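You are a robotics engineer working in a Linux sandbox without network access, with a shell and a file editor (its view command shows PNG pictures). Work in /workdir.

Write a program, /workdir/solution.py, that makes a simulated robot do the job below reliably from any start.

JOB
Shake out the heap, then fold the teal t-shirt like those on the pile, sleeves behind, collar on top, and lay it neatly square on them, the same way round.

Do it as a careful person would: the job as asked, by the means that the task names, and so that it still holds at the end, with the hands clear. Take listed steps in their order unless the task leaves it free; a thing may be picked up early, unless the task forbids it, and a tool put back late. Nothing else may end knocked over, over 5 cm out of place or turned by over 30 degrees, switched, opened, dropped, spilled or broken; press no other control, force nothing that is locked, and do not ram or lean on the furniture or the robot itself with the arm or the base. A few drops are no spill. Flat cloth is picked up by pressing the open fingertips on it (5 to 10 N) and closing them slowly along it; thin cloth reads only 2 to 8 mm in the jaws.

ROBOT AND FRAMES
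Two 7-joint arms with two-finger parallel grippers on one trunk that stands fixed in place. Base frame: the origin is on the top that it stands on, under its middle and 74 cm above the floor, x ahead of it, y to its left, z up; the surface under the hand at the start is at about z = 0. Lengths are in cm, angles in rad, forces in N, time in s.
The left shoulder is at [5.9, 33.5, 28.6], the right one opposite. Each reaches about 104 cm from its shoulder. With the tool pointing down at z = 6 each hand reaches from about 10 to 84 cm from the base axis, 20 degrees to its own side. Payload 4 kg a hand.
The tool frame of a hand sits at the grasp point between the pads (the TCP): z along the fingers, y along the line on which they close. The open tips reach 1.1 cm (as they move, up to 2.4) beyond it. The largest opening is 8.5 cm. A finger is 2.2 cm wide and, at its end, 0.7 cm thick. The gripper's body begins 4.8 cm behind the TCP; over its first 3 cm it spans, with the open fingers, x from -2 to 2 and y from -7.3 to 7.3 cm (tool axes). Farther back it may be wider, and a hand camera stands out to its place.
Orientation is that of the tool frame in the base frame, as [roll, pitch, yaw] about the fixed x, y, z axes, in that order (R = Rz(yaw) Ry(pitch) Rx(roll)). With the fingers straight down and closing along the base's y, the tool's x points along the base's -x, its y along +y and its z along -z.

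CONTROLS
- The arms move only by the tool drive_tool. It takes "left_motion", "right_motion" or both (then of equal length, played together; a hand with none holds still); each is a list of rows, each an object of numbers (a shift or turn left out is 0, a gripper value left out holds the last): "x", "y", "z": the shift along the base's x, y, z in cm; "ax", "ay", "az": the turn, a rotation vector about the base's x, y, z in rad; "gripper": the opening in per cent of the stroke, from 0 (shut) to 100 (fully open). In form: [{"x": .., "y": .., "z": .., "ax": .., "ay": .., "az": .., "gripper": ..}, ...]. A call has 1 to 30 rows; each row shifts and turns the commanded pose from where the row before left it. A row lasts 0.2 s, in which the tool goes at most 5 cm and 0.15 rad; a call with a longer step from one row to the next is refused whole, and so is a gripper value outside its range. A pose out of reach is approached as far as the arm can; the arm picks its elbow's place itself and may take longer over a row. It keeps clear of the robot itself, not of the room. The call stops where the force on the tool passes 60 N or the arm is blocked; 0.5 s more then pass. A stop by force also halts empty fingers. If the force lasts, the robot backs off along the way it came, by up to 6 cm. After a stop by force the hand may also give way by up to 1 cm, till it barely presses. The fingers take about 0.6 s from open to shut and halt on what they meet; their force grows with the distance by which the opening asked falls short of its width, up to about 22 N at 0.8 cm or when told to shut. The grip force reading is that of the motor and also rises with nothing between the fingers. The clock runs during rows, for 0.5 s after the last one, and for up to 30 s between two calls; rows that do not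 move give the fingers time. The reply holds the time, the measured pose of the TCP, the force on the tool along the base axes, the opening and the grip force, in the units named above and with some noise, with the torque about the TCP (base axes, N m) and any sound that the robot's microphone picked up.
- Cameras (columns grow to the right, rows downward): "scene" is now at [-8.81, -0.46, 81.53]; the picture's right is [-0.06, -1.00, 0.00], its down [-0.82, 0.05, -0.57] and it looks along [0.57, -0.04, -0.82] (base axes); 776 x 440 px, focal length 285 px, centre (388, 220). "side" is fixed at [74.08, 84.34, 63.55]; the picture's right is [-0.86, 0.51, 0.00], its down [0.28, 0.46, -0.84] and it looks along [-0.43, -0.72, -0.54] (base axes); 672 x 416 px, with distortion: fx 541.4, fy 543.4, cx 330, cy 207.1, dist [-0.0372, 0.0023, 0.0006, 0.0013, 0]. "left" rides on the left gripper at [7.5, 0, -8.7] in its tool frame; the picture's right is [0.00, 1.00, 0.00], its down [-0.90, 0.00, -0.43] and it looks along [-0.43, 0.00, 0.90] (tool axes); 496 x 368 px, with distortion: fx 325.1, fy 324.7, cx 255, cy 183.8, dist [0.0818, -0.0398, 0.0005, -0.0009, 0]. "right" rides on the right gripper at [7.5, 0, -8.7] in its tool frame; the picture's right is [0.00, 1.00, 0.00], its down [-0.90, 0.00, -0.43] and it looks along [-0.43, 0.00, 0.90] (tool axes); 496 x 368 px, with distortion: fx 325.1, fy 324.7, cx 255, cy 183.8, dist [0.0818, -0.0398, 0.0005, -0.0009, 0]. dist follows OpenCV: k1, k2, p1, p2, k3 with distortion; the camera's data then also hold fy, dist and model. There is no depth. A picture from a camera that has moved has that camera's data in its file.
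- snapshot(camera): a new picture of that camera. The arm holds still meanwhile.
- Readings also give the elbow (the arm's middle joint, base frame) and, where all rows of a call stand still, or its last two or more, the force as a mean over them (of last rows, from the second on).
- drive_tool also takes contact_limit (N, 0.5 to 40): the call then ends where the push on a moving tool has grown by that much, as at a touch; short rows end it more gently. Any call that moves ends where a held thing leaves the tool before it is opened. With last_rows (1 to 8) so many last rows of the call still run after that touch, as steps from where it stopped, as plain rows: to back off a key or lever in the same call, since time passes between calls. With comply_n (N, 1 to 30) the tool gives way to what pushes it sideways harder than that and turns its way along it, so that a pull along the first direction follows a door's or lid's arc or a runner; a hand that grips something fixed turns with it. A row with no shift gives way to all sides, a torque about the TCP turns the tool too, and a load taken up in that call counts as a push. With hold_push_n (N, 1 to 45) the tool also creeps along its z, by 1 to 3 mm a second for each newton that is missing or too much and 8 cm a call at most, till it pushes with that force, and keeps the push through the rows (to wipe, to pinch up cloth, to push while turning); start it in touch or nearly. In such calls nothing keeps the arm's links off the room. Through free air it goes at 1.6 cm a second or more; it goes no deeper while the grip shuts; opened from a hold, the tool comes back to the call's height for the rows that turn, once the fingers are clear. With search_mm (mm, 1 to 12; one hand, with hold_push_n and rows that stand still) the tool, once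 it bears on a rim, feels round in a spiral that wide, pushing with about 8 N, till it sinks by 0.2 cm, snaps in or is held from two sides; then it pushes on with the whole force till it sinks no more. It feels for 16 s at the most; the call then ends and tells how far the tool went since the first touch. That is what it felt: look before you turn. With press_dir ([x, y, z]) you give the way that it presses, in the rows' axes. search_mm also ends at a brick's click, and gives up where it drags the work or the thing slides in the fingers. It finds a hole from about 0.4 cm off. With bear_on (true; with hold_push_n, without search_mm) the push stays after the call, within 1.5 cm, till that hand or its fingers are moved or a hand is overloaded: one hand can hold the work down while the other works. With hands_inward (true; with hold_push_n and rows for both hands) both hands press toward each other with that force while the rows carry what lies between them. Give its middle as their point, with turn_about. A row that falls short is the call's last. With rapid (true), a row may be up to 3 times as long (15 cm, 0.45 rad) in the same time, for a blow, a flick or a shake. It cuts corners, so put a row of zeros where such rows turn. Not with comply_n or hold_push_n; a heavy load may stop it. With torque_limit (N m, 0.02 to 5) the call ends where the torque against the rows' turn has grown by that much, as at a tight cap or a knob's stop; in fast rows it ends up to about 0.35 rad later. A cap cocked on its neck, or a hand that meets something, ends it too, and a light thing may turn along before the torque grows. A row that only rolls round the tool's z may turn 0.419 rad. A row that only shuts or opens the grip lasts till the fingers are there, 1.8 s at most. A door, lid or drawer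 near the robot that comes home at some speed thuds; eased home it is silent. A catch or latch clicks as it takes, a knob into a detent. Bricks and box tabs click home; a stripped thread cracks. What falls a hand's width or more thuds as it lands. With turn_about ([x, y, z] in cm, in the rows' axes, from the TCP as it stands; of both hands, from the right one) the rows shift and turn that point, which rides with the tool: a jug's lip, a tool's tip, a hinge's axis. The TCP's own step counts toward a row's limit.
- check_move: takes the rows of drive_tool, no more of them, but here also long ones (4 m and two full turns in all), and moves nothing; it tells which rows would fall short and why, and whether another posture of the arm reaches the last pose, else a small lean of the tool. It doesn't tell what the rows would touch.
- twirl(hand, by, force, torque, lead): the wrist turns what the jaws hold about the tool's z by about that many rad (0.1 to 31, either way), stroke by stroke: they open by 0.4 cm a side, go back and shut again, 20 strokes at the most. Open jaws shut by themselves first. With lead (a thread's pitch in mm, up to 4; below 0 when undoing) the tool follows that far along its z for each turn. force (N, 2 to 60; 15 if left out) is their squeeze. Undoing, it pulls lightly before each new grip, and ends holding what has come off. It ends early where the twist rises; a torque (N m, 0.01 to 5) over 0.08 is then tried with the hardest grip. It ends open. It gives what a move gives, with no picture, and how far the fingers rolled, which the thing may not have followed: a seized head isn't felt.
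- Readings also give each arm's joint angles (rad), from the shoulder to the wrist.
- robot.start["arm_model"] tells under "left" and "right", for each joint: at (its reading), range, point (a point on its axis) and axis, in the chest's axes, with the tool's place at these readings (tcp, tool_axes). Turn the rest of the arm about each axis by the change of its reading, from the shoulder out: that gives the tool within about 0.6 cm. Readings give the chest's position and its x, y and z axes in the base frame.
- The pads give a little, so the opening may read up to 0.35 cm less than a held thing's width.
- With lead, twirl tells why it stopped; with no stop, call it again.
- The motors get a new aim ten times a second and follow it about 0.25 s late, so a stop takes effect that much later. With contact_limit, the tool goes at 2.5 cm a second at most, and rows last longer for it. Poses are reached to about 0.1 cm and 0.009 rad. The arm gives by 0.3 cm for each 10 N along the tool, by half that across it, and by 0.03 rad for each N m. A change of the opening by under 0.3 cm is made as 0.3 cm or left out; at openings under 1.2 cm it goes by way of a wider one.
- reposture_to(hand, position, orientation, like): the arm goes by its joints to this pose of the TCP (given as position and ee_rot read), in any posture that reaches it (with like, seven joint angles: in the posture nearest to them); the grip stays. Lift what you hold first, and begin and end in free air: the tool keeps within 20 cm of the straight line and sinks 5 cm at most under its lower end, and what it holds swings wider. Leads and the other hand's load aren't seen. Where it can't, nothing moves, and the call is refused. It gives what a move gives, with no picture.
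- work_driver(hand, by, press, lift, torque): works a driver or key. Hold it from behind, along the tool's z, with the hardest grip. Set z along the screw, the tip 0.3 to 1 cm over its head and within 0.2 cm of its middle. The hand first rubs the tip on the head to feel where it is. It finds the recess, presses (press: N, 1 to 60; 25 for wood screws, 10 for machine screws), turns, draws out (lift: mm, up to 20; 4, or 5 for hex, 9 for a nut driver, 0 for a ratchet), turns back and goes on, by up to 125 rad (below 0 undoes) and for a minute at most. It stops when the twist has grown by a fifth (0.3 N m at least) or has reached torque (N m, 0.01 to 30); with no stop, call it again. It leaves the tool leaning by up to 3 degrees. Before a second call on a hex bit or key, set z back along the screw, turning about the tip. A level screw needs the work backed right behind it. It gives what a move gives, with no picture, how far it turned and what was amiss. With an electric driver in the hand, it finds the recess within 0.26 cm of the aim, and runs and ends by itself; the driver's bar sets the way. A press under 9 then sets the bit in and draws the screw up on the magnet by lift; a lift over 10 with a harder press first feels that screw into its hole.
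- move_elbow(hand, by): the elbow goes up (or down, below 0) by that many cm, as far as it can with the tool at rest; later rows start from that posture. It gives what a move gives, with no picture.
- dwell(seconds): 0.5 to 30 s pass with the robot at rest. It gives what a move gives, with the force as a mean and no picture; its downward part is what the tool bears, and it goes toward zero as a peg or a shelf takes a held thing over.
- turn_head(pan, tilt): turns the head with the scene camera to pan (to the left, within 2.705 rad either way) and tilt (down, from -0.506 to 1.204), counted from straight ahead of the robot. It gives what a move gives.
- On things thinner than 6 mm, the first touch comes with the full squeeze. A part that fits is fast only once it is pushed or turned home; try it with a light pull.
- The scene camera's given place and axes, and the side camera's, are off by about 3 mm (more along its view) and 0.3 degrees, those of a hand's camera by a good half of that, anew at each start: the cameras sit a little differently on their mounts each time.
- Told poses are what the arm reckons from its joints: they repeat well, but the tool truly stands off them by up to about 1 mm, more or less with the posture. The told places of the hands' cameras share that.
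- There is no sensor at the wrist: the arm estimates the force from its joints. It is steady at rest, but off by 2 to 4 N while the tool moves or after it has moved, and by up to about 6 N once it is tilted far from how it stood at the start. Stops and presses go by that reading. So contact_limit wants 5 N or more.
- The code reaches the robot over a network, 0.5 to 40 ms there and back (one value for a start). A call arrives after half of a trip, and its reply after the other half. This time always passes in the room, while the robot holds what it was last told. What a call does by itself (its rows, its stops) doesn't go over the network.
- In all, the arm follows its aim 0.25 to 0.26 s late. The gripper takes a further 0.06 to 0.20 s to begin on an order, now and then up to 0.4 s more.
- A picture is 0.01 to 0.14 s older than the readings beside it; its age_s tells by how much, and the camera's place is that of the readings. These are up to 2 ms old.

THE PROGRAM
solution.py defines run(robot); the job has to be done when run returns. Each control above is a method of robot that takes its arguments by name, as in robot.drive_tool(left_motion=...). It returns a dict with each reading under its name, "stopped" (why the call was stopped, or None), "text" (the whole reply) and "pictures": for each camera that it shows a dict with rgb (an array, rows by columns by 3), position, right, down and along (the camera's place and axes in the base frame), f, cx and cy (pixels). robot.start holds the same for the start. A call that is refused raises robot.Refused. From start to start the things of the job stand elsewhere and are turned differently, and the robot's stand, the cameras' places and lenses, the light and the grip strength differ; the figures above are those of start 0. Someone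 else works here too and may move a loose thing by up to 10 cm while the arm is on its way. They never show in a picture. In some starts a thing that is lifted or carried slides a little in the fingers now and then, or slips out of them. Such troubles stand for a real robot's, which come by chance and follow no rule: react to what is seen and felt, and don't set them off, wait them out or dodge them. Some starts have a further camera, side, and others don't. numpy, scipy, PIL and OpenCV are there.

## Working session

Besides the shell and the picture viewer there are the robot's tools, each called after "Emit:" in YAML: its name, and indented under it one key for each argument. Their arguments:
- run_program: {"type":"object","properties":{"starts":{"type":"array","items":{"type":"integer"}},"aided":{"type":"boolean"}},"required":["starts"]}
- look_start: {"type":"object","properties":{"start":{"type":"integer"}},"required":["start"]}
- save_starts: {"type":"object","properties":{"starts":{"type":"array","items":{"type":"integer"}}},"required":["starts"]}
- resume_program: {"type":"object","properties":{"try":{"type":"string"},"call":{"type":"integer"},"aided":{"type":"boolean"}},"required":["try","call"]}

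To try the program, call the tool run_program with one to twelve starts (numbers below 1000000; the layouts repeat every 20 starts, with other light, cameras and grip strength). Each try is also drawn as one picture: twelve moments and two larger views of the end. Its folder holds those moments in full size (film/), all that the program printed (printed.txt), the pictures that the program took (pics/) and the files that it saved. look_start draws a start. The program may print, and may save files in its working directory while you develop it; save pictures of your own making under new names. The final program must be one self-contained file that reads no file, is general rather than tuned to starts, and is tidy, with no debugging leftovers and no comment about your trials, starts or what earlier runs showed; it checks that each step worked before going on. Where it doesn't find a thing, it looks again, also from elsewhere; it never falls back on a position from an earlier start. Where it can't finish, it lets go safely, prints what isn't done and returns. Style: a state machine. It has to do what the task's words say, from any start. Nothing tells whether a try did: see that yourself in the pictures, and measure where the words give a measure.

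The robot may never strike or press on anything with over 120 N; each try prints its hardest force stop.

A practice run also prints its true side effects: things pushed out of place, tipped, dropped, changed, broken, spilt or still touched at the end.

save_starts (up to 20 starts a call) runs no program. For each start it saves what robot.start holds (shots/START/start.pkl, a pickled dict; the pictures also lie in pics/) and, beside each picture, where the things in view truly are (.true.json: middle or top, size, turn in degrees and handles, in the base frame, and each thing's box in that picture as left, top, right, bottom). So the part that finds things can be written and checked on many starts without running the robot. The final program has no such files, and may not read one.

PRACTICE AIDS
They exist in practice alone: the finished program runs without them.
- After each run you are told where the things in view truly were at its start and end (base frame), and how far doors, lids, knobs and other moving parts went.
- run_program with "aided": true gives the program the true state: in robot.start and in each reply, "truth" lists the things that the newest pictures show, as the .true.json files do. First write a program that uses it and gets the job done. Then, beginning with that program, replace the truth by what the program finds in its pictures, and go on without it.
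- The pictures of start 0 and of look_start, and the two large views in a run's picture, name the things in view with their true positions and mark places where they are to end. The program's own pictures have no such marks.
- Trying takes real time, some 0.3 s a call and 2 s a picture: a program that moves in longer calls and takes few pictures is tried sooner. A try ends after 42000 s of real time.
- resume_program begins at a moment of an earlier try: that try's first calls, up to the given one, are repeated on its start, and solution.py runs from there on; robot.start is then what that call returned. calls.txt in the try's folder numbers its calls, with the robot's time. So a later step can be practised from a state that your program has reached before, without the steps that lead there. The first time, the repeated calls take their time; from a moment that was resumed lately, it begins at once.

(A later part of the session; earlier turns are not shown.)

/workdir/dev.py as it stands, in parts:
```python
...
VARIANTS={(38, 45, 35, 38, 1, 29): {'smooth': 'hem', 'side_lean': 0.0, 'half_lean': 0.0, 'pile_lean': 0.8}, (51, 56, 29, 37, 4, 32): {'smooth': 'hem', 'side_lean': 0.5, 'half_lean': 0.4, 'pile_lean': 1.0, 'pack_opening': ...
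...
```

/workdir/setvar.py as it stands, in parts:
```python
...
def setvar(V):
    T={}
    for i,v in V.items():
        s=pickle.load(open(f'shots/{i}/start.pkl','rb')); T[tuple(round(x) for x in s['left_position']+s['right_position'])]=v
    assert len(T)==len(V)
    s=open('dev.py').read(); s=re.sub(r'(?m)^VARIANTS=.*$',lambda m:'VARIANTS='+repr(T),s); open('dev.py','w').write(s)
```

```bash
cd /workdir && python3 - <<'E'
import re
s=open('dev.py').read()
s=re.sub(r'(?m)^VARIANTS=.*$','VARIANTS={}',s)
open('dev.py','w').write(s)
E
./mk.sh dev.py && python3 -m py_compile solution.py && echo ok; cat src/a_geo.py src/b_see.py
```

```text
ok
"""Shake out a crumpled t-shirt, fold it like those on the pile and lay it on them."""
import itertools
import re

import cv2
import numpy as np
from scipy.optimize import minimize
from scipy.spatial.transform import Rotation

HANDS = ("left", "right")

# ---------------------------------------------------------------- geometry


def unit(v):
    v = np.asarray(v, float)
    return v / np.maximum(np.linalg.norm(v, axis=-1, keepdims=True), 1e-9)


def heading_of(v):
    v = np.asarray(v, float)
    return np.arctan2(v[..., 1], v[..., 0])


def direction(angle):
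    return np.stack([np.cos(angle), np.sin(angle)], -1)


def left_of(v):
    v = np.asarray(v, float)
    return np.stack([-v[..., 1], v[..., 0]], -1)


def wrap(angle):
    return (angle + np.pi) % (2 * np.pi) - np.pi


def turned(points, angle):
    points = np.asarray(points, float)
    return points * np.cos(angle) + left_of(points) * np.sin(angle)


def at_height(xy, z):
    xy = np.asarray(xy, float)
    return np.concatenate([xy, np.broadcast_to(z, xy.shape[:-1])[..., None]], -1)


def length(v):
    return np.linalg.norm(v, axis=-1)


# ---------------------------------------------------------------- arm model
# A hand's pose is [x, y, z, heading, lean_x, lean_y]: the place of the shut fingertips, with the
# tool pointing down and its camera towards the heading, then turned by the level rotation lean.

SHOULDER = {"left": np.array([6.0, 33.0, 28.6]), "right": np.array([6.0, -33.0, 28.6])}
UPPER_ARM, FOREARM, WRIST_TO_TIP, TCP_TO_TIP = 42.1, 31.4, 33.8, 2.4
CAMERA_ON_HAND, CAMERA_TILT = np.array([7.5, 0.0, -11.1]), 0.445
MAST = np.array([[0.0, 0, 3, 6.5], [2.0, 0, 9, 5.5]]
                + [[-3 - z / 12, 0, z, 4.5] for z in range(14, 71, 7)])


def poses(xy, z, heading=0.0, lean=(0.0, 0.0)):
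    xy, lean = np.asarray(xy, float), np.asarray(lean, float)
    columns = np.broadcast_arrays(xy[..., 0], xy[..., 1], z, heading, lean[..., 0], lean[..., 1])
    return np.stack(columns, -1).astype(float)


def shifted(pose, xy=(0.0, 0.0), z=0.0):
    return pose + poses(xy, z)


def lean_towards(xy, angle):
    """The lean that swings the fingers by angle towards the level direction xy."""
    return -left_of(unit(xy)) * np.asarray(angle)[..., None]


def pointing(lean):
    """Where the fingers point at a lean."""
    angle = length(lean)
    return at_height(left_of(unit(lean)) * np.sin(angle)[..., None], -np.cos(angle))


def tool_axes(pose):
    """Rotation matrices of the tool for poses (..., 6)."""
    flat = pose.reshape(-1, 6)
    c, s = np.cos(flat[:, 3]), np.sin(flat[:, 3])
    zero = np.zeros_like(c)
    down = np.stack([c, s, zero, s, -c, zero, zero, zero, zero - 1], -1).reshape(-1, 3, 3)
    lean = Rotation.from_rotvec(at_height(flat[:, 4:], 0.0)).as_matrix()
    return (lean @ down).reshape(pose.shape[:-1] + (3, 3))


def azimuth(hand, pose):
    return heading_of(pose[..., :2] - SHOULDER[hand][:2])


def elbow_for(hand, wrist):
    """The elbow's highest place for a place of the wrist."""
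    shoulder = SHOULDER[hand]
    line = unit(wrist - shoulder)
    span = np.clip(length(wrist - shoulder), 12, UPPER_ARM + FOREARM - 0.1)[..., None]
    along = (span ** 2 + UPPER_ARM ** 2 - FOREARM ** 2) / (2 * span)
    upward = unit(np.array([0, 0, 1.0]) - line * line[..., 2:])
    return shoulder + line * along + upward * np.sqrt(np.maximum(UPPER_ARM ** 2 - along ** 2, 0))


def reaching(hand, pose):
    """Poses in the air lean outward as far as their height and distance demand."""
    extra = np.linspace(0, 1.4, 21)
    leans = pose[..., None, 4:] + lean_towards(direction(azimuth(hand, pose))[..., None, :], extra)
    fingers = pointing(leans)
    wrist = pose[..., None, :3] - WRIST_TO_TIP * fingers
    straight = np.sum(unit(wrist - elbow_for(hand, wrist)) * fingers, -1)
    excess = np.maximum(length(wrist - SHOULDER[hand]) - 70.0, 30 * (np.cos(1.86) - straight))
    choice = np.minimum(np.maximum(excess, 0).argmin(-1), np.select([pose[..., 2] > 5, pose[..., 2] > 0.7], [20, 4], 0))
    lean = np.take_along_axis(leans, choice[..., None, None], -2)[..., 0, :]
    return np.concatenate([pose[..., :4], lean], -1)


def in_reach(hand, pose):
    """The pose, moved towards or from the shoulder where the arm would be stretched or folded up."""
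    wrist = pose[..., :3] - WRIST_TO_TIP * pointing(pose[..., 4:]) - SHOULDER[hand]
    near, far = (np.sqrt(np.maximum(span ** 2 - wrist[..., 2] ** 2, 0)) for span in (25.5, 72.0))
    out = length(wrist[..., :2])
    return pose + poses(unit(wrist[..., :2]) * (np.clip(out, near, far) - out)[..., None], 0.0)


def finer(path):
    """A path (..., n, 6) with the middles of its stretches added."""
    return np.concatenate([path[..., :1, :], np.stack([(path[..., :-1, :] + path[..., 1:, :]) / 2, path[..., 1:, :]],
                                                      -2).reshape(path.shape[:-2] + (-1, 6))], -2)


def arm_spheres(hand, pose, elbow=None):
    """Spheres (..., n, 4) that cover an arm."""
    shoulder, tip, axes = SHOULDER[hand], pose[..., :3], tool_axes(pose)
    wrist = tip - WRIST_TO_TIP * axes[..., 2]
    elbow = elbow_for(hand, wrist) if elbow is None else elbow
    parts = [(np.broadcast_to(shoulder * [1, 1, f], tip.shape), 5.2) for f in (0.1, 0.4, 0.7, 1.0)]
    parts += [(shoulder + (elbow - shoulder) * f, 5.2) for f in (0.17, 0.34, 0.5, 0.67, 0.84, 1.0)]
    parts += [(elbow + (wrist - elbow) * f, 4.8) for f in (0.2, 0.4, 0.6, 0.8, 1.0)]
    for x, z, radius in ((0, -27.5, 4.6), (0, -21.5, 4.4), (0, -15.5, 4.2), (0, -9.5, 4.0),
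                         (0, -3.5, 2.2), (7.5, -12, 2.8), (5.0, -18.5, 3.6)):
        parts.append((tip + axes[..., 0] * x + axes[..., 2] * z, radius))
    return np.stack([at_height(centre, radius) for centre, radius in parts], -2)


def gap_between(a, b):
    a3, b3 = a[..., :3], b[..., :3]
    square = (np.sum(a3 ** 2, -1)[..., :, None] + np.sum(b3 ** 2, -1)[..., None, :]
              - 2 * a3 @ np.swapaxes(b3, -1, -2))
    return (np.sqrt(np.maximum(square, 0)) - a[..., :, None, 3] - b[..., None, :, 3]).min((-1, -2))


def ease(paths):
    """Least margin, in cm, to the limits of reach, joints and robot along paths {hand: (..., n, 6)}."""
    margins, bodies = [], []
    for hand, path in paths.items():
        axes = tool_axes(path)
        wrist = path[..., :3] - WRIST_TO_TIP * axes[..., 2]
        elbow = elbow_for(hand, wrist)
        span = length(wrist - SHOULDER[hand])
        fore = np.einsum("...i,...ij->...j", unit(wrist - elbow), axes)
        bend, roll = np.arccos(np.clip(fore[..., 2], -1, 1)), heading_of(fore)
        body = arm_spheres(hand, path, elbow)
        bodies.append(body)
        out = np.minimum(length(wrist[..., :2] - SHOULDER[hand][:2]), length(path[..., :2] - SHOULDER[hand][:2]))
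        margins += [span - 24.6, 2 * (72.5 - span), 25 * (2.0 - bend), out - 17.0,
                    15 * (2.95 - np.abs(np.unwrap(roll, axis=-1))),
                    gap_between(body[..., 4:, :], MAST), gap_between(body[..., 15:, :], body[..., :4, :]) - 1]
    if len(bodies) == 2:
        margins.append(gap_between(*bodies) - 2)
    return np.min(np.broadcast_arrays(*margins), axis=(0, -1))


def each_way(tracks, first):
    """The margins and the paths by hand of the ways to run two tracks (..., 2, n, 6), the first with the hand first.

    A track's heading runs along the cloth, so each camera may face either way."""
    hands = (first, HANDS[first == "left"])
    base = [reaching(hand, tracks[..., i, :, :]) for i, hand in enumerate(hands)]
    for flips in itertools.product((0.0, np.pi), repeat=2):
        paths = {hand: path + poses((0, 0), 0, flip) for hand, path, flip in zip(hands, base, flips)}
        margin = ease(paths)
        for hand, path in paths.items():
            margin = margin - 0.1 * np.abs(wrap(path[..., 3] - azimuth(hand, path))).max(-1)
        yield margin, paths


def best_margin(tracks, firsts=HANDS):
    return np.max([margin for first in firsts for margin, _ in each_way(tracks, first)], axis=0)


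def both_hands(tracks, first):
    return max(each_way(tracks, first), key=lambda way: way[0])


# ---------------------------------------------------------------- seeing
# Pictures are laid flat onto a map of the table: index [i, j] is the place ORIGIN + CELL * (i, j).

CELL = 0.25
ORIGIN = np.array([-15.0, -75.0])
MAP_SHAPE = (440, 600)
PLACES = ORIGIN + CELL * np.moveaxis(np.indices(MAP_SHAPE), 0, -1)


def to_map(xy):
    return (np.asarray(xy, float) - ORIGIN) / CELL


def sample(layer, xy):
    index = np.clip(np.rint(to_map(xy)).astype(int), 0, np.array(MAP_SHAPE) - 1)
    return layer[index[..., 0], index[..., 1]]


def filled(polygon):
    mask = np.zeros(MAP_SHAPE, np.uint8)
    cv2.fillPoly(mask, [np.rint(to_map(polygon)[:, ::-1] * 16).astype(np.int32)], 1, shift=4)
    return mask > 0


def disc(radius):
    size = 2 * int(round(radius / CELL)) + 1
    return cv2.getStructuringElement(cv2.MORPH_ELLIPSE, (size, size))


def morph(mask, operation, radius):
    return cv2.morphologyEx(mask.astype(np.uint8), operation, disc(radius)) > 0


def signed_distance(mask):
    """Distance in cm from the mask's edge, positive inside."""
    inside = mask.astype(np.uint8)
    distance = [cv2.distanceTransform(m, cv2.DIST_L2, 5) for m in (inside, 1 - inside)]
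    return CELL * np.where(mask, distance[0] - 0.5, 0.5 - distance[1])


def blobs(mask, least_area):
    """The connected parts of a mask with their holes filled, largest first."""
    contours, _ = cv2.findContours(mask.astype(np.uint8), cv2.RETR_EXTERNAL, cv2.CHAIN_APPROX_NONE)
    parts = []
    for contour in sorted(contours, key=cv2.contourArea, reverse=True):
        if cv2.contourArea(contour) * CELL ** 2 >= least_area:
            parts.append(cv2.drawContours(np.zeros(mask.shape, np.uint8), [contour], 0, 1, -1) > 0)
    return parts


def outline(mask):
    contours, _ = cv2.findContours(mask.astype(np.uint8), cv2.RETR_EXTERNAL, cv2.CHAIN_APPROX_NONE)
    return ORIGIN + CELL * np.concatenate(contours)[:, 0, ::-1]


def hull(points):
    return cv2.convexHull(np.asarray(points, np.float32))[:, 0].astype(float)


def area(mask):
    return np.count_nonzero(mask) * CELL ** 2


def project(picture, xyz):
    """Column, row and depth of points in a picture."""
    offset = np.asarray(xyz, float) - picture["position"]
    depth = offset @ np.asarray(picture["along"])
    ahead = np.maximum(depth, 1.0)
    x, y = offset @ np.asarray(picture["right"]) / ahead, offset @ np.asarray(picture["down"]) / ahead
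    lost = depth < 1.0
    if picture.get("dist") is not None:
        k1, k2, p1, p2, k3 = picture["dist"]
        r2 = x * x + y * y
        lost = lost | (r2 > 1.4)
        gain = 1 + r2 * (k1 + r2 * (k2 + r2 * k3))
        x, y = (x * gain + 2 * p1 * x * y + p2 * (r2 + 2 * x * x),
                y * gain + p1 * (r2 + 2 * y * y) + 2 * p2 * x * y)
    column = picture["cx"] + picture["f"] * x
    row = picture["cy"] + picture.get("fy", picture["f"]) * y
    return np.where(lost, -1e3, column), np.where(lost, -1e3, row), depth


def unblocked(picture, spheres, on_hand):
    """The pixels of a picture that neither the spheres nor a hand camera's open fingers hide."""
    free = np.ones(picture["rgb"].shape[:2], np.uint8)
    pinhole = dict(picture, dist=None)
    for sphere in spheres:
        sight = sphere[:3] - picture["position"]
        across = unit(np.cross(sight, picture["right"]))
        turn = np.linspace(0, 2 * np.pi, 12, endpoint=False)[:, None]
        rim = sphere[:3] + 1.15 * sphere[3] * (np.cos(turn) * across
                                               + np.sin(turn) * unit(np.cross(sight, across)))
        column, row, depth = project(pinhole, rim)
        if depth.min() > 8:
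            cv2.fillConvexPoly(free, np.rint(np.c_[column, row]).astype(np.int32), 0)
    if on_hand:
        row, column = np.indices(free.shape)
        free[(row > picture["cy"] + 0.11 * picture["f"])
             & (np.abs(column - picture["cx"]) > 0.29 * picture["f"])] = 0
    free[:2] = free[-2:] = free[:, :2] = free[:, -2:] = 0
    return free


def without(picture, corners):
    """The picture with the convex body that has these corners blanked out."""
    column, row, _ = project(dict(picture, dist=None), corners)
    free = picture["free"].copy()
    cv2.fillConvexPoly(free, np.rint(hull(np.c_[column, row])).astype(np.int32), 0)
    return dict(picture, free=free)


def resample(picture, xyz):
    """Colours that a picture shows at the points xyz (rows, columns, 3), and where it shows any."""
    column, row, _ = (a.astype(np.float32) for a in project(picture, xyz))
    colour = cv2.remap(picture["rgb"], column, row, cv2.INTER_LINEAR)
    seen = cv2.remap(picture["free"], column, row, cv2.INTER_NEAREST) > 0
    return cv2.GaussianBlur(colour.astype(np.float32), (0, 0), 0.7) + 1, seen


def is_teal(colour):
    r, g, b = np.moveaxis(colour, -1, 0)
    return (r < 0.62 * np.minimum(g, b)) & (g > 22) & (b < 1.4 * g) & (g < 1.3 * b)


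def is_yellow(colour):
    r, g, b = np.moveaxis(colour, -1, 0)
    return (b < 0.55 * g) & (r > 0.8 * g) & (r < 1.3 * g) & (g > 60)


def is_wood(colour):
    r, g, b = np.moveaxis(colour, -1, 0)
    return (r > 1.08 * g) & (r < 1.6 * g) & (b < 0.85 * g)


class View:
    """Pictures laid flat at a height; the first picture that shows a place counts."""

    def __init__(self, pictures, height):
        self.colour = np.ones(MAP_SHAPE + (3,), np.float32)
        self.seen = np.zeros(MAP_SHAPE, bool)
        for picture in reversed(pictures):
            colour, seen = resample(picture, at_height(PLACES, height))
            self.colour[seen] = colour[seen]
            self.seen |= seen
        self.teal = is_teal(self.colour) & self.seen
        self.yellow = is_yellow(self.colour) & self.seen


def find_table(view):
    """The table top: the hull of the even grey that lies in front of the mast."""
    chroma = view.colour / view.colour[..., 1:2]
    near = view.seen & ~view.teal & (length(PLACES - [18, 0]) < 22)
    tint, level = np.median(chroma[near], 0), np.median(view.colour[near][:, 1])
    grey = (view.seen & (np.abs(chroma - tint).max(-1) < 0.09)
            & (np.abs(np.log(view.colour[..., 1] / level)) < 0.55))
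    parts = [p for p in blobs(morph(grey, cv2.MORPH_OPEN, 1.5), 100) if (p & near).any()]
    return filled(hull(np.concatenate([outline(p) for p in parts]))) if parts else None


def rectangle(mask):
    """Middle, angle and sizes of the rectangle that fits a mask, unmoved by small ears."""
    points = PLACES[mask]
    some = points[::5]

    def extent(cloud, angle):
        return np.percentile(turned(cloud, -angle), [2, 98], axis=0)

    angles = np.radians(np.arange(0, 90, 3.0))
    for step in (0.5, None):
        angle = min(angles, key=lambda a: np.prod(np.diff(extent(some, a), axis=0)))
        if step:
            angles = angle + np.radians(np.arange(-3, 3.1, step))
    low, high = extent(points, angle)
    return turned((low + high) / 2, angle), angle, (high - low) / 0.96
```

```bash
cd /workdir && cat src/c_shirt.py src/d_arms.py
```

```text
# ---------------------------------------------------------------- the shirt's pattern
# Pattern axes: u across the shirt, v from the hem to the neck. Face down, +u is the wearer's right.

HEM, CUFF = np.array([17.0, 0.0]), np.array([27.5, 33.0])
HALF_PATTERN = np.array([HEM, [17.0, 26.5], [20.6, 25.2], CUFF, [16.3, 41.8], [6.5, 45.5], [2.5, 44.0]])
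PATTERN = np.r_[HALF_PATTERN, HALF_PATTERN[::-1] * [-1, 1]]
MIDDLE = np.array([0.0, 23.0])
PANEL = np.array([[-12.0, 4.0], [12.0, 4.0], [12.0, 38.0], [-12.0, 38.0]])      # what shows of the folded shirt
TORSO = np.arange(4.0, 21.0, 2.0)                                                # heights below the sleeves


def on_side(point, side):
    return np.asarray(point, float) * [side, 1]


class Frame:
    """Places of the pattern on the table; many at once where middle and neck have leading axes."""

    def __init__(self, middle, neck):
        self.middle, self.neck = np.asarray(middle, float), np.asarray(neck, float)

    def along(self, vectors):
        vectors = np.asarray(vectors, float)
        shape = self.neck.shape + (1,) * vectors.ndim
        return turned(vectors, self.neck.reshape(shape) - np.pi / 2)

    def to_table(self, points):
        points = np.asarray(points, float)
        shape = self.neck.shape + (1,) * (points.ndim - 1) + (2,)
        return self.middle.reshape(shape) + self.along(points - MIDDLE)

    def to_pattern(self, points):
        return turned(points - self.middle, np.pi / 2 - self.neck) + MIDDLE

    def tracks(self, local):
        """Poses given in pattern axes, on the table."""
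        turn = self.neck.reshape(self.neck.shape + (1,) * (local.ndim - 1)) - np.pi / 2
        return poses(self.to_table(local[..., :2]), local[..., 2], local[..., 3] + turn,
                     self.along(local[..., 4:]))


def mirrored(points, normal, offset):
    return points - 2 * (points @ normal - offset)[..., None] * normal


def folded_pattern(angle, offset):
    """The pattern about its middle, folded once: the part that stays and the flap."""
    normal, points = direction(angle), PATTERN - MIDDLE
    beyond = points @ normal - offset
    parts = ([], [])
    for i, j in zip(range(-1, len(points) - 1), range(len(points))):
        if (beyond[i] > 0) != (beyond[j] > 0):
            cut = points[i] + (points[j] - points[i]) * beyond[i] / (beyond[i] - beyond[j])
            parts[0].append(cut)
            parts[1].append(cut)
        parts[int(beyond[j] > 0)].append(points[j])
    return np.reshape(parts[0], (-1, 2)), mirrored(np.reshape(parts[1], (-1, 2)), normal, offset)


WINDOW, WINDOW_CELL, RAYS = 160, 0.5, 72


def drawn(polygons):
    """Polygons about the origin, drawn into a square window."""
    window = np.zeros((WINDOW, WINDOW), np.uint8)
    for polygon in polygons:
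        if len(polygon) > 2:
            corners = (polygon[:, ::-1] / WINDOW_CELL + WINDOW // 2) * 64
            cv2.fillPoly(window, [corners.astype(np.int32)], 1, shift=6)
    return window


def star(window):
    """A window's centroid, and how far the shape reaches from it along each ray."""
    moments = cv2.moments(window, True)
    centre = np.array([moments["m01"], moments["m10"]]) / moments["m00"]
    steps = np.arange(0, 80.0)
    rays = (centre + direction(np.arange(RAYS) * 2 * np.pi / RAYS)[:, None] * steps[:, None]).astype(np.float32)
    inside = cv2.remap(window, rays[..., 1], rays[..., 0], cv2.INTER_NEAREST)
    return (centre - WINDOW // 2) * WINDOW_CELL, (inside * steps).max(1) * WINDOW_CELL


class Fit:
    """The pattern, flat or folded once, as it fits an outline."""

    def __init__(self, values, cost, overlap):
        self.frame = Frame(values[:2], values[2] + np.pi / 2)
        self.fold = values[3:]
        self.cost, self.overlap = cost, overlap

    def beyond_fold(self, point):
        return (point - MIDDLE) @ direction(self.fold[0]) - self.fold[1]

    def layers(self):
        return [self.frame.to_table(part + MIDDLE) for part in folded_pattern(*self.fold)]

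    def locate(self, point, vectors):
        """Where a point of the pattern lies, and how directions at it run."""
        vectors = np.asarray(vectors, float)
        if self.beyond_fold(point) > 0:
            normal = direction(self.fold[0])
            point = mirrored(point - MIDDLE, normal, self.fold[1]) + MIDDLE
            vectors = mirrored(vectors, normal, 0.0)
        return self.frame.to_table(point), self.frame.along(vectors)

    def cover(self, point):
        """How deep a point of the pattern lies within the other layer."""
        other = self.layers()[int(self.beyond_fold(point) <= 0)]
        if len(other) < 3:
            return -np.inf
        place = self.locate(point, [0, 1])[0]
        return cv2.pointPolygonTest(other.astype(np.float32), tuple(map(float, place)), True)


class Matcher:
    """Fits the pattern to the shirt's outline."""

    NO_FOLD = (0.0, 99.0)

    def __init__(self):
        self.folds = [self.NO_FOLD]
        for angle in np.radians(np.arange(0, 360, 7.5)):
            reach = ((PATTERN - MIDDLE) @ direction(angle)).max()
            self.folds += [(angle, offset) for offset in np.arange(0, reach - 3, 2.0)]
        centres, stars = zip(*(star(drawn(folded_pattern(*fold))) for fold in self.folds))
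        self.centres, self.stars = np.array(centres), np.array(stars)

    def fit(self, mask, seen, flat):
        """Fits to a mask, the best first."""
        origin = PLACES[mask].mean(0)
        places = origin + WINDOW_CELL * (np.moveaxis(np.indices((WINDOW, WINDOW)), 0, -1) - WINDOW // 2)
        depth, known = sample(signed_distance(mask), places), sample(seen | mask, places)
        shape = (depth > -0.2).astype(np.uint8)
        weight = (known * np.minimum(0.5 + np.abs(depth), 3.0)).astype(np.float32)
        centre, reach = star(shape)
        count = 1 if flat else len(self.folds)
        misses = np.stack([np.abs(self.stars[:count] - np.roll(reach, -k)).mean(1) for k in range(RAYS)], 1)

        def model(values):
            fold = values[3:] if len(values) > 3 else self.NO_FOLD
            return drawn([turned(part, values[2]) + values[:2] for part in folded_pattern(*fold)])

        def cost(values):
            return float(np.vdot(weight, model(values) ^ shape)) * WINDOW_CELL ** 2 / 170

        seeds = []
        for index in np.argsort(misses, axis=None)[:400]:
            which, turn = divmod(index, RAYS)
            turn *= 2 * np.pi / RAYS
            seed = np.r_[centre - turned(self.centres[which], turn), turn, self.folds[which]]
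            if len(seeds) < (2 if flat else 10) and all(
                    max(abs(wrap(seed[2] - s[2])), abs(wrap(seed[3] - s[3]))) > 0.4 for s in seeds):
                seeds.append(seed)
        fits = []
        for seed in seeds:
            seed = seed[:3] if flat else seed
            simplex = np.r_[[seed], seed + np.diag([1.5, 1.5, 0.08, 0.1, 1.5][:len(seed)])]
            best = minimize(cost, seed, method="Nelder-Mead",
                            options=dict(initial_simplex=simplex, maxfev=220, xatol=0.01, fatol=0.002))
            ours, theirs = (model(best.x) > 0) & known, shape > 0
            values = np.r_[best.x[:2] + origin, best.x[2:], self.NO_FOLD if flat else ()]
            fits.append(Fit(values, best.fun, np.sum(ours & theirs) / np.sum(ours | theirs)))
        return sorted(fits, key=lambda fit: fit.cost)


class Shape:
    """The shirt as it lies, in the axes of a frame. The frame is first squared up to the sides at the heights."""

    def __init__(self, mask, frame, heights=()):
        self.mask, self.frame, self.heights = mask, frame, np.asarray(heights, float)
        self.points = frame.to_pattern(PLACES[mask])
        for _ in range(2 if len(heights) else 0):
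            slope, offset = np.polyfit(self.heights - MIDDLE[1], self.sides().mean(0), 1)
            self.frame = Frame(self.frame.to_table(MIDDLE + [offset, 0]), self.frame.neck - np.clip(slope, -0.2, 0.2))
            self.points = self.frame.to_pattern(PLACES[mask])

    def reach(self, axis, sign, stations):
        """The shirt's last coordinate along an axis, at stations on the other axis."""
        lines = [self.points[np.abs(self.points[:, 1 - axis] - station) < 0.4, axis] for station in stations]
        return np.array([sign * np.max(sign * line) if len(line) else MIDDLE[axis] for line in lines])

    def sides(self):
        return np.array([self.reach(0, side, self.heights) for side in (1, -1)])

    def widths(self):
        return -np.diff(self.sides(), axis=0)[0]

    def ends(self, across):
        return np.array([self.reach(1, sign, across) for sign in (-1, 1)])

    def sleeve(self, side):
        """The outermost place at which a sleeve can be pinched."""
        inner = on_side(self.frame.to_pattern(PLACES[morph(self.mask, cv2.MORPH_ERODE, 1.0)]), side)
        inner = inner[np.abs(inner[:, 1] - 35.0) < 6.0]
        out = inner[:, 0] - 0.25 * np.abs(inner[:, 1] - 36.0)
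        return on_side(inner[out > out.max() - 0.2].mean(0), side)


def creased(view, region):
    """The share of a region that lies in the shade of a crease."""
    light = np.log(view.colour[..., 1:].sum(-1))
    weight = region.astype(np.float32)
    around = cv2.GaussianBlur(light * weight, (0, 0), 2.0 / CELL) / (cv2.GaussianBlur(weight, (0, 0), 2.0 / CELL) + 1e-6)
    return np.mean((cv2.GaussianBlur(light, (0, 0), 0.3 / CELL) - around)[region] < -0.07)


def corner_near(rim, place, outward, radius):
    """The outline's outermost point in a direction near a place, or None where it has no corner."""
    near = rim[length(rim - place) < radius]
    if not len(near):
        return None
    out = near @ outward
    corner = near[out > out.max() - 0.25].mean(0)
    return corner if length(corner - place) < radius - 0.6 else None


def tip_of(mask, towards):
    """The mask's outermost point in a direction, and the way that it points."""
    rim, points = outline(mask), PLACES[mask]
    out = rim @ towards
    near = rim[(out > out.max() - 0.4) & (length(rim - rim[out.argmax()]) < 3)]
    tip = near.mean(0)
    return tip, unit(tip - points[length(points - tip) < 5].mean(0))


def longest_way(mask):
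    """The direction and length of a mask's longest chord."""
    corners = hull(outline(mask))
    chords = (corners[:, None] - corners).reshape(-1, 2)
    chord = chords[length(chords).argmax()]
    return unit(chord), length(chord)


# ---------------------------------------------------------------- moving

STEADY, BRISK, FAST, JERK = 3.2, 4.8, 9.0, 14.5      # cm a row
TRAVEL_HEIGHT = 16.0
PRESS = 7.0
LEAST_HOLD = 0.08                                    # the jaws' opening that tells of cloth in them
PARKED = {"left": poses((42, 44), 28, 0.0), "right": poses((42, -44), 28, 0.0)}
PARKED_JOINTS = [-0.3, 0.35, 0.0, 1.7, 0.0, 1.1, 0.3]


class Setback(Exception):
    """A step has not worked; the job goes on from what is seen then."""


def leg(goals=None, speed=BRISK, rows=1, grip=None):
    """A straight stretch to the poses {hand: pose}; grip is an opening for the hands of the move."""
    return goals or {}, speed, rows, grip


def at(paths, index):
    return {hand: path[index] for hand, path in paths.items()}


def moved(goals, xy=(0.0, 0.0), z=0.0):
    return {hand: shifted(pose, xy, z) for hand, pose in goals.items()}


def shaking(goals, strokes, depth):
    return [leg(rows=1)] + [leg(moved(goals, z=-depth), JERK), leg(goals, JERK)] * strokes


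class Arms:
    """Both arms, with the poses that they were last told."""

    def __init__(self, robot):
        self.robot, self.reading, self.pose = robot, robot.start, {}
        for hand in HANDS:
            roll = self.reading[hand + "_joint angles"][6] * (-1 if hand == "left" else 1)
            place = np.array(self.reading[hand + "_position"])
            self.pose[hand] = poses(place[:2], place[2], azimuth(hand, place) + roll)
            self.pose[hand] = self.measured(hand)

    def measured(self, hand):
        axes = Rotation.from_euler("xyz", self.reading[hand + "_ee_rot"]).as_matrix()
        tip = np.array(self.reading[hand + "_position"]) + TCP_TO_TIP * axes[:, 2]
        lean = lean_towards(axes[:2, 2], np.arctan2(length(axes[:2, 2]), -axes[2, 2]))
        upright = Rotation.from_rotvec(at_height(-lean, 0.0)).apply(axes[:, 0])
        told = self.pose[hand][3]
        return poses(tip[:2], tip[2], told + wrap(heading_of(upright) - told), lean)

    def opening(self, hand):
        return self.reading[hand + "_grip_width"]

    def drive(self, rows, **options):
        self.reading = self.robot.drive_tool(**{h + "_motion": r for h, r in rows.items()}, **options)
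        return self.reading["stopped"]

    def steps(self, start, goal, count):
        """The shifts and turns of count equal steps."""
        way = np.linspace(start, goal, count + 1)
        axes = tool_axes(way)
        turns = Rotation.from_matrix(axes[1:] @ np.swapaxes(axes[:-1], 1, 2)).as_rotvec()
        return np.diff(way[:, :3] - TCP_TO_TIP * axes[..., 2], axis=0), turns

    def rows_for(self, legs, hands):
        """The rows of each hand for legs, the leg that each row belongs to, and the poses at the end."""
        rows, owners, here = {hand: [] for hand in hands}, [], dict(self.pose)
        for number, (goals, speed, count, grip) in enumerate(legs):
            there = {hand: np.array(goals.get(hand, here[hand])) for hand in hands}
            for pose in there.values():
                pose[2] = max(pose[2], 0.0)
            most_turn = 0.145 if speed <= BRISK else 0.3
            while True:
                steps = {hand: self.steps(here[hand], there[hand], count) for hand in hands}
                excess = max(max(length(shifts).max() / speed, length(turns).max() / most_turn)
                             for shifts, turns in steps.values())
                if excess <= 1:
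                    break
                count = max(count + 1, int(count * excess))
            for hand, (shifts, turns) in steps.items():
                for step in np.round(np.c_[shifts, turns], 5):
                    row = dict(zip(("x", "y", "z", "ax", "ay", "az"), map(float, step)))
                    rows[hand].append(row if grip is None else dict(row, gripper=grip))
            owners += [number] * count
            here.update(there)
        return rows, owners, here

    def move(self, *legs, **options):
        """Runs legs, skipping a goal on the way that is out of reach.

        Raises Setback where the arms miss the last goal or are stopped, save by a contact limit."""
        hands = [hand for hand in HANDS if any(hand in goals for goals, *_ in legs)]
        rows, owners, end = self.rows_for(legs, hands)
        rapid = {"rapid": True} if any(speed > BRISK for _, speed, *_ in legs) else {}
        for first in range(0, len(owners), 30):
            stopped = self.drive({hand: r[first:first + 30] for hand, r in rows.items()}, **options, **rapid)
            short = re.search(r"out of reach[^\n]*?row (\d+)", self.reading["text"])
            if stopped or short:
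                break
        self.pose = end
        miss = max(length((self.measured(hand) - end[hand])[:3]) for hand in hands)
        if stopped or short or miss > 2.5:
            self.settle(hands)
        if stopped and "contact_limit" not in options:
            raise Setback(stopped)
        if not stopped and short:
            rest = legs[owners[first + int(short[1]) - 1] + 1:]
            if any(goals for goals, *_ in rest):
                return self.move(*rest, **options)
        if not stopped and miss > 2.5:
            raise Setback("an arm fell short of its goal")
        return stopped

    def settle(self, hands):
        """Takes the measured poses as the told ones."""
        for hand in hands:
            self.pose[hand] = self.measured(hand)

    def unwound(self, paths):
        """The paths with whole turns taken off their headings, so that the last joints can follow."""
        result = {}
        for hand, path in paths.items():
            roll = np.unwrap(path[:, 3] - np.unwrap(azimuth(hand, path)))
            turns = np.round((roll.max() + roll.min()) / (4 * np.pi))
            result[hand] = path - poses((0, 0), 0, 2 * np.pi * turns)
        return result

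    def route(self, goals, height=TRAVEL_HEIGHT, grip=None):
        """Legs that take empty hands over everything on the table to their goals."""
        def raised(hand, pose):
            return in_reach(hand, shifted(pose, z=height - pose[2])) if pose[2] < height else pose

        start = {hand: raised(hand, self.pose[hand]) if hand in goals else self.pose[hand] for hand in HANDS}
        end = dict(start, **{hand: raised(hand, pose) for hand, pose in goals.items()})
        routes = [[start, end]]
        for hand, other in (HANDS, HANDS[::-1]):
            routes.append([start, {hand: end[hand], other: start[other]}, end])
            routes.append([start, {hand: end[hand], other: PARKED[other]}, end])
        routes.append([start, PARKED, end])

        def margin(route):
            return ease({hand: np.concatenate([np.linspace(a[hand], b[hand], 8)
                                               for a, b in zip(route, route[1:])]) for hand in HANDS})

        best = max(routes, key=lambda route: min(margin(route), 1.0) - 0.01 * len(route))
        return [leg(stop, FAST, grip=grip if i else None) for i, stop in enumerate(best)]

    def travel(self, goals, grip=None):
        self.move(*self.route(goals, grip=grip))

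    def park(self):
        """Takes both hands out of the head camera's view, and gives twisted arms their plain posture."""
        try:
            self.travel(PARKED, grip=100)
        except Setback as setback:
            print(f"On the way to the side: {setback}")
        for hand in HANDS:
            twist = abs(self.reading[hand + "_joint angles"][2])
            if twist > 1.1 or length((self.measured(hand) - PARKED[hand])[:4]) > 2.5:
                self.reading = self.robot.reposture_to(
                    hand=hand, position=shifted(PARKED[hand], z=TCP_TO_TIP)[:3].tolist(), like=PARKED_JOINTS,
                    orientation=Rotation.from_matrix(tool_axes(PARKED[hand])).as_euler("xyz").tolist())
                self.pose[hand] = PARKED[hand]
                self.settle([hand])

    def pinch(self, goals, opening, hover=0.7):
        """Presses the open fingertips on the cloth at the goals and closes them slowly."""
        above = moved(goals, z=hover)
        everyone = dict(PARKED, **{hand: in_reach(hand, pose) for hand, pose in moved(above, z=4.0).items()})
        self.move(*self.route(everyone, grip=opening), leg(everyone, FAST), leg(above, 2.1))
        shut = [{"x": 0.01 * (-1) ** i, "gripper": float(max(opening * (1 - i / 4), 0))} for i in range(1, 7)]
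        press = dict(hold_push_n=TUNE["press"], press_dir=[0, 0, -1])
        if TUNE["split"]:
            rise = 1.35 * (opening / 100) ** 2.5
            stopped = (self.drive({hand: [{"z": 0.0}] for hand in goals}, **press)
                       or self.drive({hand: [dict(row, z=rise * share) for row, share in zip(shut, (0, .5, .3, .2, 0, 0))]
                                      for hand in goals}))
        else:
            stopped = self.drive({hand: [{"z": 0.0}] + shut for hand in goals}, **press)
        self.settle(goals)
        for hand in goals:
            self.pose[hand][2] -= 0.2
        if stopped:
            raise Setback(stopped)
        self.check_hold(goals)

    def follow(self, paths, speeds, opening):
        """Takes held cloth along the last stretches of paths, lets go of it and draws the fingers off."""
        legs = [leg(at(paths, i - len(speeds) - 2), speed) for i, speed in enumerate(speeds)]
        self.move(*legs)
        self.check_hold(paths)
        self.move(leg(at(paths, -3), grip=opening), leg(at(paths, -2), 1.5), leg(at(paths, -1)))

    def release(self, hands):
        shut = [hand for hand in hands if self.opening(hand) < 3.0]
        if shut:
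            self.drive({hand: [{"gripper": 60}] for hand in shut})
            self.settle(shut)

    def holds(self, hand):
        return LEAST_HOLD < self.opening(hand) < 2.5

    def check_hold(self, hands):
        for hand in hands:
            if not self.holds(hand):
                raise Setback(f"the {hand} hand holds no cloth")

    def picture(self, camera):
        picture = dict(self.robot.snapshot(camera=camera)["pictures"][camera])
        spheres = [MAST[:6]]
        for hand in HANDS:
            body = arm_spheres(hand, self.measured(hand), np.array(self.reading[hand + "_elbow"]))
            spheres.append(body[:10] if hand == camera else body)
        picture["free"] = unblocked(picture, np.concatenate(spheres), camera in HANDS)
        return picture

    def overhead(self, points, backs=(-0.05, 0.05, 0.15, 0.25), heights=(40, 46, 52, 58, 64, 70), hands=HANDS):
        """A picture straight down on the points, taken from a little behind them, with the hand that can best."""
        middle, best = (points.min(0) + points.max(0)) / 2, None
        roll, back, height = (a.ravel() for a in np.meshgrid(np.linspace(-2.2, 2.2, 17), backs, heights))
        for hand in hands:
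            other = HANDS[hand == "left"]
            heading = heading_of(middle - SHOULDER[hand][:2]) + roll
            ways = direction(heading)
            camera = middle - (back * height)[:, None] * ways
            options = poses(camera, height, heading, lean_towards(ways, CAMERA_TILT))
            options[:, :3] -= tool_axes(options) @ CAMERA_ON_HAND
            sights = (points - camera[:, None]) / height[:, None, None]
            up, aside = np.sum(sights * ways[:, None], -1), np.abs(np.sum(sights * left_of(ways)[:, None], -1))
            framed = np.min([0.68 - aside, 0.5 - np.abs(up), np.maximum(up + 0.1, 0.28 - aside)], axis=(0, 2))
            wrist = options[:, :2] - WRIST_TO_TIP * pointing(options[:, 4:])[:, :2]
            margin = np.min([ease({hand: options[:, None], other: PARKED[other][None, None]}) - 1.0,
                             0.5 * (length(wrist - SHOULDER[hand][:2]) - 16), 0.5 * framed * height], axis=0)
            margin = np.minimum(margin, 1.5) - 0.2 * np.abs(roll) - 0.03 * height
            if best is None or margin.max() > best[0]:
                best = margin.max(), hand, options[margin.argmax()]
        self.travel(dict(PARKED, **{best[1]: best[2]}), grip=100)
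        return best[1], self.picture(best[1])
```

```bash
cd /workdir && cat src/e_plan.py
```

```text
# ---------------------------------------------------------------- planning
# Tracks are the ways (2, n, 6) of two pinched points, in pattern axes or in those of a lay.
# The last two poses of a track that lays cloth down are those by which the open hand leaves it.

TUNE = dict(side_opening=42, side_inset=0.6, side_lean=0.0, side_extra=0.0, hem_drag=6.0, side_drag=5.0,
            half_opening=42, half_inset=0.8, sweep=5.0, half_floor=1.3, pack_opening=50, pack_inset=0.9, pack_tilt=0.1,
            shake=1, press=7.0, split=0, relax=2.5, side_relax=2.5, way="K", lift=14.0)
STROKE = 8.5
GRIP_SPACING = 7.5           # of the hands from the middle line, where they hold an end of the folded shirt
SPLAY = 0.1
BOARD_RIM = np.array([2.7, 1.3])         # by so much the board is longer and wider than the shirts on it
LANE = np.array([[-9, 23.0], [9, 23], [9, -31], [-9, -31]])          # the shirt drawn out by one hand
LANE_ENDS = np.array([[0, 21.0], [0, -29]])
SHEET = np.array([[-27, 23.0], [27, 23], [16, -9], [-16, -9]])       # the shirt laid down by its two ends


class Hold:
    """Two corners by which the shirt is hung up.

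    They are pinched at insets, and the cloth then hangs from the points, so deep and so far beyond the hands."""

    def __init__(self, corners, insets, points, depth, overhang):
        self.corners, self.insets, self.points = np.array(corners), np.array(insets), np.array(points)
        self.depth, self.overhang, self.span = depth, overhang, length(self.points[1] - self.points[0])

    def axes(self, side):
        """The points on one side of the pattern, the line through them and the way out of the shirt."""
        points = on_side(self.points, side)
        line = unit(points[1] - points[0])
        return points, line, left_of(line) * np.sign(left_of(line) @ (points[0] - MIDDLE))

    def side_for(self, line, front):
        """The side whose lay puts the front down, for hands along a line and the way that the front faces."""
        _, own_line, out = self.axes(1)
        return int(np.sign((left_of(own_line) @ out) * (left_of(line) @ front)))

    def tracks(self, side, span):
        points, line, out = self.axes(side)
        ends = points.mean(0) + np.outer([-0.5, 0.5], line * span)
        drag = TUNE["hem_drag" if self is BY_HEM else "side_drag"]
        return np.array([lay_track(end, out, self.depth, heading_of(line), drag) for end in ends])


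BY_SIDE = Hold([HEM, CUFF], [[-0.7, 1.6], [-1.7, -0.6]], [[15.0, 1.4], [19.6, 41.8]], 47.0, 2.0)
BY_HEM = Hold([HEM, -HEM], [[-1.5, 0.7], [1.5, 0.7]], [[15.4, 2.4], [-15.4, 2.4]], 43.0, 5.0)


def gathered(opening, inset):
    """How much of an edge a pinch takes between the jaws."""
    return inset + STROKE * opening / 200


def carried(start, end, shares):
    """Poses (2, n, 6) on the way between two pairs of poses, which keep their distance as the pair turns."""
    shares, lines = np.asarray(shares, float), [pair[1, :2] - pair[0, :2] for pair in (start, end)]
    way = start[:, None] + (end - start)[:, None] * shares[:, None]
    half = 0.5 * np.interp(shares, [0, 1], length(np.array(lines)))[:, None] * direction(
        heading_of(lines[0]) + shares * wrap(heading_of(lines[1]) - heading_of(lines[0])))
    way[..., :2] = way[..., :2].mean(0) + np.array([-half, half])
    return way


def with_leaving(track, way, by=2.5, rise=1.0):
    """The track, and then the poses that draw the open fingers off the cloth along the way."""
    clear = shifted(track[-1], by * way, rise)
    return np.r_[track, [clear, shifted(clear, 0.5 * way, 6.0)]]


def lay_track(end, way, depth, heading, drag):
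    """Lays cloth that hangs depth below the hand along the way, so that the hand ends at end."""
    back = np.array([depth + drag, depth + drag, 0.5 * depth + 0.7 * drag, 5.0, 0.0])
    z = np.array([depth + 5.0, depth + 1.0, 0.5 * depth, 3.5, 1.0])
    return with_leaving(poses(end - back[:, None] * way, z, heading), way)


def arc(start, end, floor, heading, lean=0.0, splay=0.0):
    """A track over a half circle from start to end, which it reaches at the height floor."""
    turn = np.linspace(0, np.pi, 7)
    way, radius = unit(np.subtract(end, start)), length(np.subtract(end, start)) / 2
    z = 0.85 * radius * np.sin(turn) + floor * np.minimum(turn, 1.0)
    return poses(start + way * radius * (1 - np.cos(turn))[:, None], z, heading,
                 lean_towards(-way, lean * turn / np.pi) + splay)


def side_fold_tracks(side, lean, starts=None, creases=(10.2, 10.2)):
    """Folds one side, with its sleeve, over onto the back."""
    starts = on_side([[16.4, 1.5], [22.0, 35.0]], side) if starts is None else starts
    tracks = []
    for start, crease, extra in zip(starts, creases, (0.0, TUNE["side_extra"])):
        held = side * start[0] - STROKE * TUNE["side_opening"] / 200
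        tracks.append(with_leaving(arc(start, [side * (2 * crease - held - extra), start[1]], 1.3, np.pi / 2, lean),
                                   np.array([-side, 0.0]), TUNE["sweep"], 0.5))
    return np.array(tracks)


def half_fold_tracks(sign, edges=None, crease=None, spacing=8.7):
    """Folds the shoulders down to the hem (sign 1) or the hem up to the shoulders (sign -1)."""
    edges = [44.5 if sign > 0 else 0.0] * 2 if edges is None else edges
    crease = (19.8 if sign > 0 else 21.9) if crease is None else crease
    inset, held = TUNE["half_inset"], gathered(TUNE["half_opening"], TUNE["half_inset"])
    return np.array([with_leaving(
        arc([side * spacing, edge - sign * inset], [side * spacing, 2 * crease - edge + sign * held],
            TUNE["half_floor"] + (sign < 0) * 0.5, 0.0, 0.0, lean_towards([-side, 0], SPLAY)),
        np.array([0.0, -sign]), TUNE["sweep"] if sign > 0 else 2.5, 0.3) for side, edge in zip((1, -1), edges)])


def pair(along, z, lean=0.0):
    """Tracks of both hands on an end of the folded shirt; along and lean may differ between the hands."""
    along, lean = (np.broadcast_to(values, (2, len(z))) for values in (along, lean))
    return np.array([poses(np.c_[np.full(len(z), side * GRIP_SPACING), along[i]], z, 0.0,
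                           lean_towards([-side, 0], SPLAY) + lean_towards([0, 1.0], lean[i]))
                     for i, side in enumerate((1, -1))])


def lifting_tracks(sign, edges=None):
    """Lifts the folded shirt by its fold."""
    edges = np.array([19.5 if sign > 0 else 21.5] * 2 if edges is None else edges)[:, None] - sign * TUNE["pack_inset"]
    if sign > 0:
        return pair(edges + [0.0, 0.0, 1.0], [0.0, 3.0, 8.0], -TUNE["pack_tilt"] * np.array([1, 1, 0]))
    return pair(edges + [0.0, 1.0, 2.0, 1.0], [0.0, 5.0, 15.0, 27.0], TUNE["pack_tilt"] * np.array([1, 1, 0, 0]))


def towing_tracks(sign, top, end, leans=(0.0, 0.0)):
    """Draws the folded shirt over the collar end of a pile that is top high, till the hands are at end."""
    lift = TUNE["lift"]
    along = np.r_[-7.0, end * np.array([0.0, 0.36, 0.68, 0.86, 1.0])]
    z = np.r_[lift, top + np.array([18.0, 14.0, 7.5, 4.0, 2.2] if lift > 20 else [lift - top, 8.0, 6.0, 3.7, 2.2])]
    share = np.array([0.0, 0.2, 0.6, 1.0, 1.0, 1.0])
    if sign < 0 and lift < 20:
        along, z, share = np.r_[-22.0, -22.0, -15.0, along], np.r_[27.0, 22.0, 17.0, z], np.r_[0.0, 0.0, 0.0, share]
    return np.array([with_leaving(track, np.array([0.0, 1.0]), 2.5)
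                     for track in pair(along, z, np.outer(leans, share))])


LEANS = list(itertools.product((0.0, 0.3, 0.55), repeat=2))


def way_sign():
    return 1 if TUNE["way"] == "K" else -1


def dotted(polygon):
    """Points on and within a polygon."""
    rim = np.concatenate([np.linspace(a, b, int(length(b - a) / 4) + 1, endpoint=False)
                          for a, b in zip(polygon, np.roll(polygon, -1, 0))])
    centre = polygon.mean(0)
    return np.r_[rim, centre + 0.6 * (rim[::2] - centre), [centre]]


def merit(*margins):
    """Margins as one figure, in which the tightest counts most."""
    return -2 * np.log(np.sum(np.exp(-np.array(margins) / 2), axis=0))


class Planner:
    """Chooses where on the free table the shirt is laid."""

    def __init__(self, table, pile):
        distances = np.array([length(PLACES - SHOULDER[hand][:2]) for hand in HANDS]).min(0)
        self.pile, self.off_pile = pile, -signed_distance(filled(pile.footprint(BOARD_RIM)))
        self.room = signed_distance(table & (self.off_pile > 0.0) & (length(PLACES) > 7.5)
                                    & (distances > 6.0) & (distances < 71.0))
        self.lanes = self.places(LANE, [(LANE_ENDS[0], LANE_ENDS[1] + [u, 0]) for u in (-4, 4)])
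        self.sheets = self.places(SHEET, [SHEET[:2], SHEET[1:3], SHEET[::3], SHEET[2:]])
        towings = pile.frame.tracks(np.array([towing_tracks(1, pile.top, 20.5, leans) for leans in LEANS]))
        self.first = max(HANDS, key=lambda hand: best_margin(towings, [hand]).max())
        flats, clearance = self.roomy(np.clip(PATTERN, [-22, 0], [22, 99]), 5, 14)
        askew = np.abs(wrap(flats.neck - pile.frame.neck))
        self.flats = self.best_of(flats, merit(clearance + 1.0, *self.folding_margins(flats)) - 1.5 * askew)
        spreads, clearance = self.roomy(np.clip(PATTERN, [-23, 0], [23, 42]), 10, 24)
        lift = self.margin(spreads.tracks(poses(BY_HEM.points[:, None], [0.0, 12.0])))
        turn = np.abs(wrap(spreads.neck - self.flats[0].neck[0]))
        self.spreads = self.best_of(spreads, merit(clearance, lift, 8 * (1.7 - turn)))

    def clear(self, tracks):
        """How far the fingertips on tracks (..., 2, n, 6) keep off the pile."""
        return np.maximum(sample(self.off_pile, tracks[..., :2]) - 2.0,
                          tracks[..., 2] - self.pile.top - 1.0).min((-1, -2))

    def margin(self, tracks, firsts=HANDS):
        return np.minimum(best_margin(tracks, firsts), self.clear(tracks) + 1.0)

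    def places(self, polygon, pairs):
        """Frames for a shape of the shirt, and their merit where it is to be pinched again at pairs of points."""
        frames, clearance = self.roomy(polygon, 15, 50)
        tracks = [frames.tracks(poses(np.array(pair), 0.0, heading_of(pair[1] - pair[0]))[:, None]) for pair in pairs]
        return self.best_of(frames, merit(clearance, *(self.margin(track) for track in tracks)))

    @staticmethod
    def best_of(frames, merits):
        best = np.argsort(-merits)[:160]
        return Frame(frames.middle[best], frames.neck[best]), merits[best]

    def roomy(self, polygon, step, keep):
        """For each turn, the few frames in which a polygon has the most room, and that room."""
        middles = PLACES[::8, ::8][self.room[::8, ::8] > -30].reshape(-1, 2)
        middles = middles[(middles[:, 0] > 8) & (np.abs(middles[:, 1]) < 45)]
        points, found = dotted(polygon) - MIDDLE, []
        for neck in np.radians(np.arange(0, 360, step)):
            room = sample(self.room, middles[:, None] + turned(points, neck - np.pi / 2))
            clearance = room.min(1) + 0.02 * np.minimum(room, 8).mean(1)
            found += [(*middles[i], neck, clearance[i]) for i in np.argsort(-clearance)[:keep]]
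        found = np.array(found)
        found = found[found[:, 3] > min(found[:, 3].max(), 2.0) - 5.0]
        return Frame(found[:, :2], found[:, 2]), found[:, 3]

    def folding_margins(self, frames):
        for tracks in (side_fold_tracks(1, 0.0), side_fold_tracks(-1, 0.0), half_fold_tracks(way_sign())):
            yield self.margin(frames.tracks(tracks[:, [0, 3, 7]]))
        yield self.margin(frames.tracks(lifting_tracks(way_sign())[:, ::2]), [self.first])
        yield 8 * (1.6 - np.abs(wrap(frames.neck - self.pile.frame.neck)))

    def lane(self, hand):
        """The path on which one hand draws the hanging shirt out over the table."""
        frames, merits = self.lanes
        paths = frames.tracks(lay_track(MIDDLE, np.array([0.0, 1.0]), 54.0, 0.0, 3.0))
        paths[..., 3] = azimuth(hand, paths)
        paths = reaching(hand, paths)
        margin = ease({hand: finer(paths), HANDS[hand == "left"]: PARKED[HANDS[hand == "left"]][None, None]})
        return paths[merit(merits, margin, self.clear(paths[:, None])).argmax()]

    def two_hand_lay(self, places, tracks, first, now, overhang=0.0):
        """The best lay at one of the places for hands that are at the poses now, with the hand first on track 0."""
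        hands = (first, HANDS[first == "left"])
        tracks = places[0].tracks(tracks)
        line = heading_of(now[hands[1]][:2] - now[hands[0]][:2])
        turn = wrap(heading_of(tracks[:, 1, 0, :2] - tracks[:, 0, 0, :2]) - line)
        paths = {}
        for i, hand in enumerate(hands):
            tracks[:, i, :, 3] = (now[hand][3] + turn)[:, None]
            paths[hand] = reaching(hand, tracks[:, i])
        whole = {hand: finer(np.concatenate([np.broadcast_to(now[hand], path[:, :1].shape), path[:, [0, 2, 5]]], 1))
                 for hand, path in paths.items()}
        ends = tracks[:, :, 0, :2]
        beyond = overhang * unit(ends[:, 1] - ends[:, 0])
        off_mast = length(np.linspace(ends[:, 0] - beyond, ends[:, 1] + beyond, 12)).min(0) - 3.0
        merits = merit(places[1], ease(whole), self.clear(tracks) + 1.0, off_mast, 10 * (1.9 - np.abs(turn)))
        best = merits.argmax()
        return merits[best], {hand: path[best] for hand, path in paths.items()}, best

    def sheet_lay(self, now):
        """The best lay of the shirt that hangs between its two ends."""
        half = length(now["left"][:2] - now["right"][:2]) / 2
        tracks = np.array([lay_track(MIDDLE + [sign * half, 0], np.array([0.0, 1.0]), 33.0, 0.0, 5.0)
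                           for sign in (-1, 1)])
        return max((self.two_hand_lay(self.sheets, tracks, hand, now) for hand in HANDS), key=lambda lay: lay[0])

    def flat_lay(self, hold, now, first, side):
        """The best lay of the shirt that hangs open."""
        tracks = hold.tracks(side, length(now["left"][:2] - now["right"][:2]))
        places = self.flats if hold is BY_HEM else self.spreads
        return self.two_hand_lay(places, tracks, first, now, hold.overhang)
```

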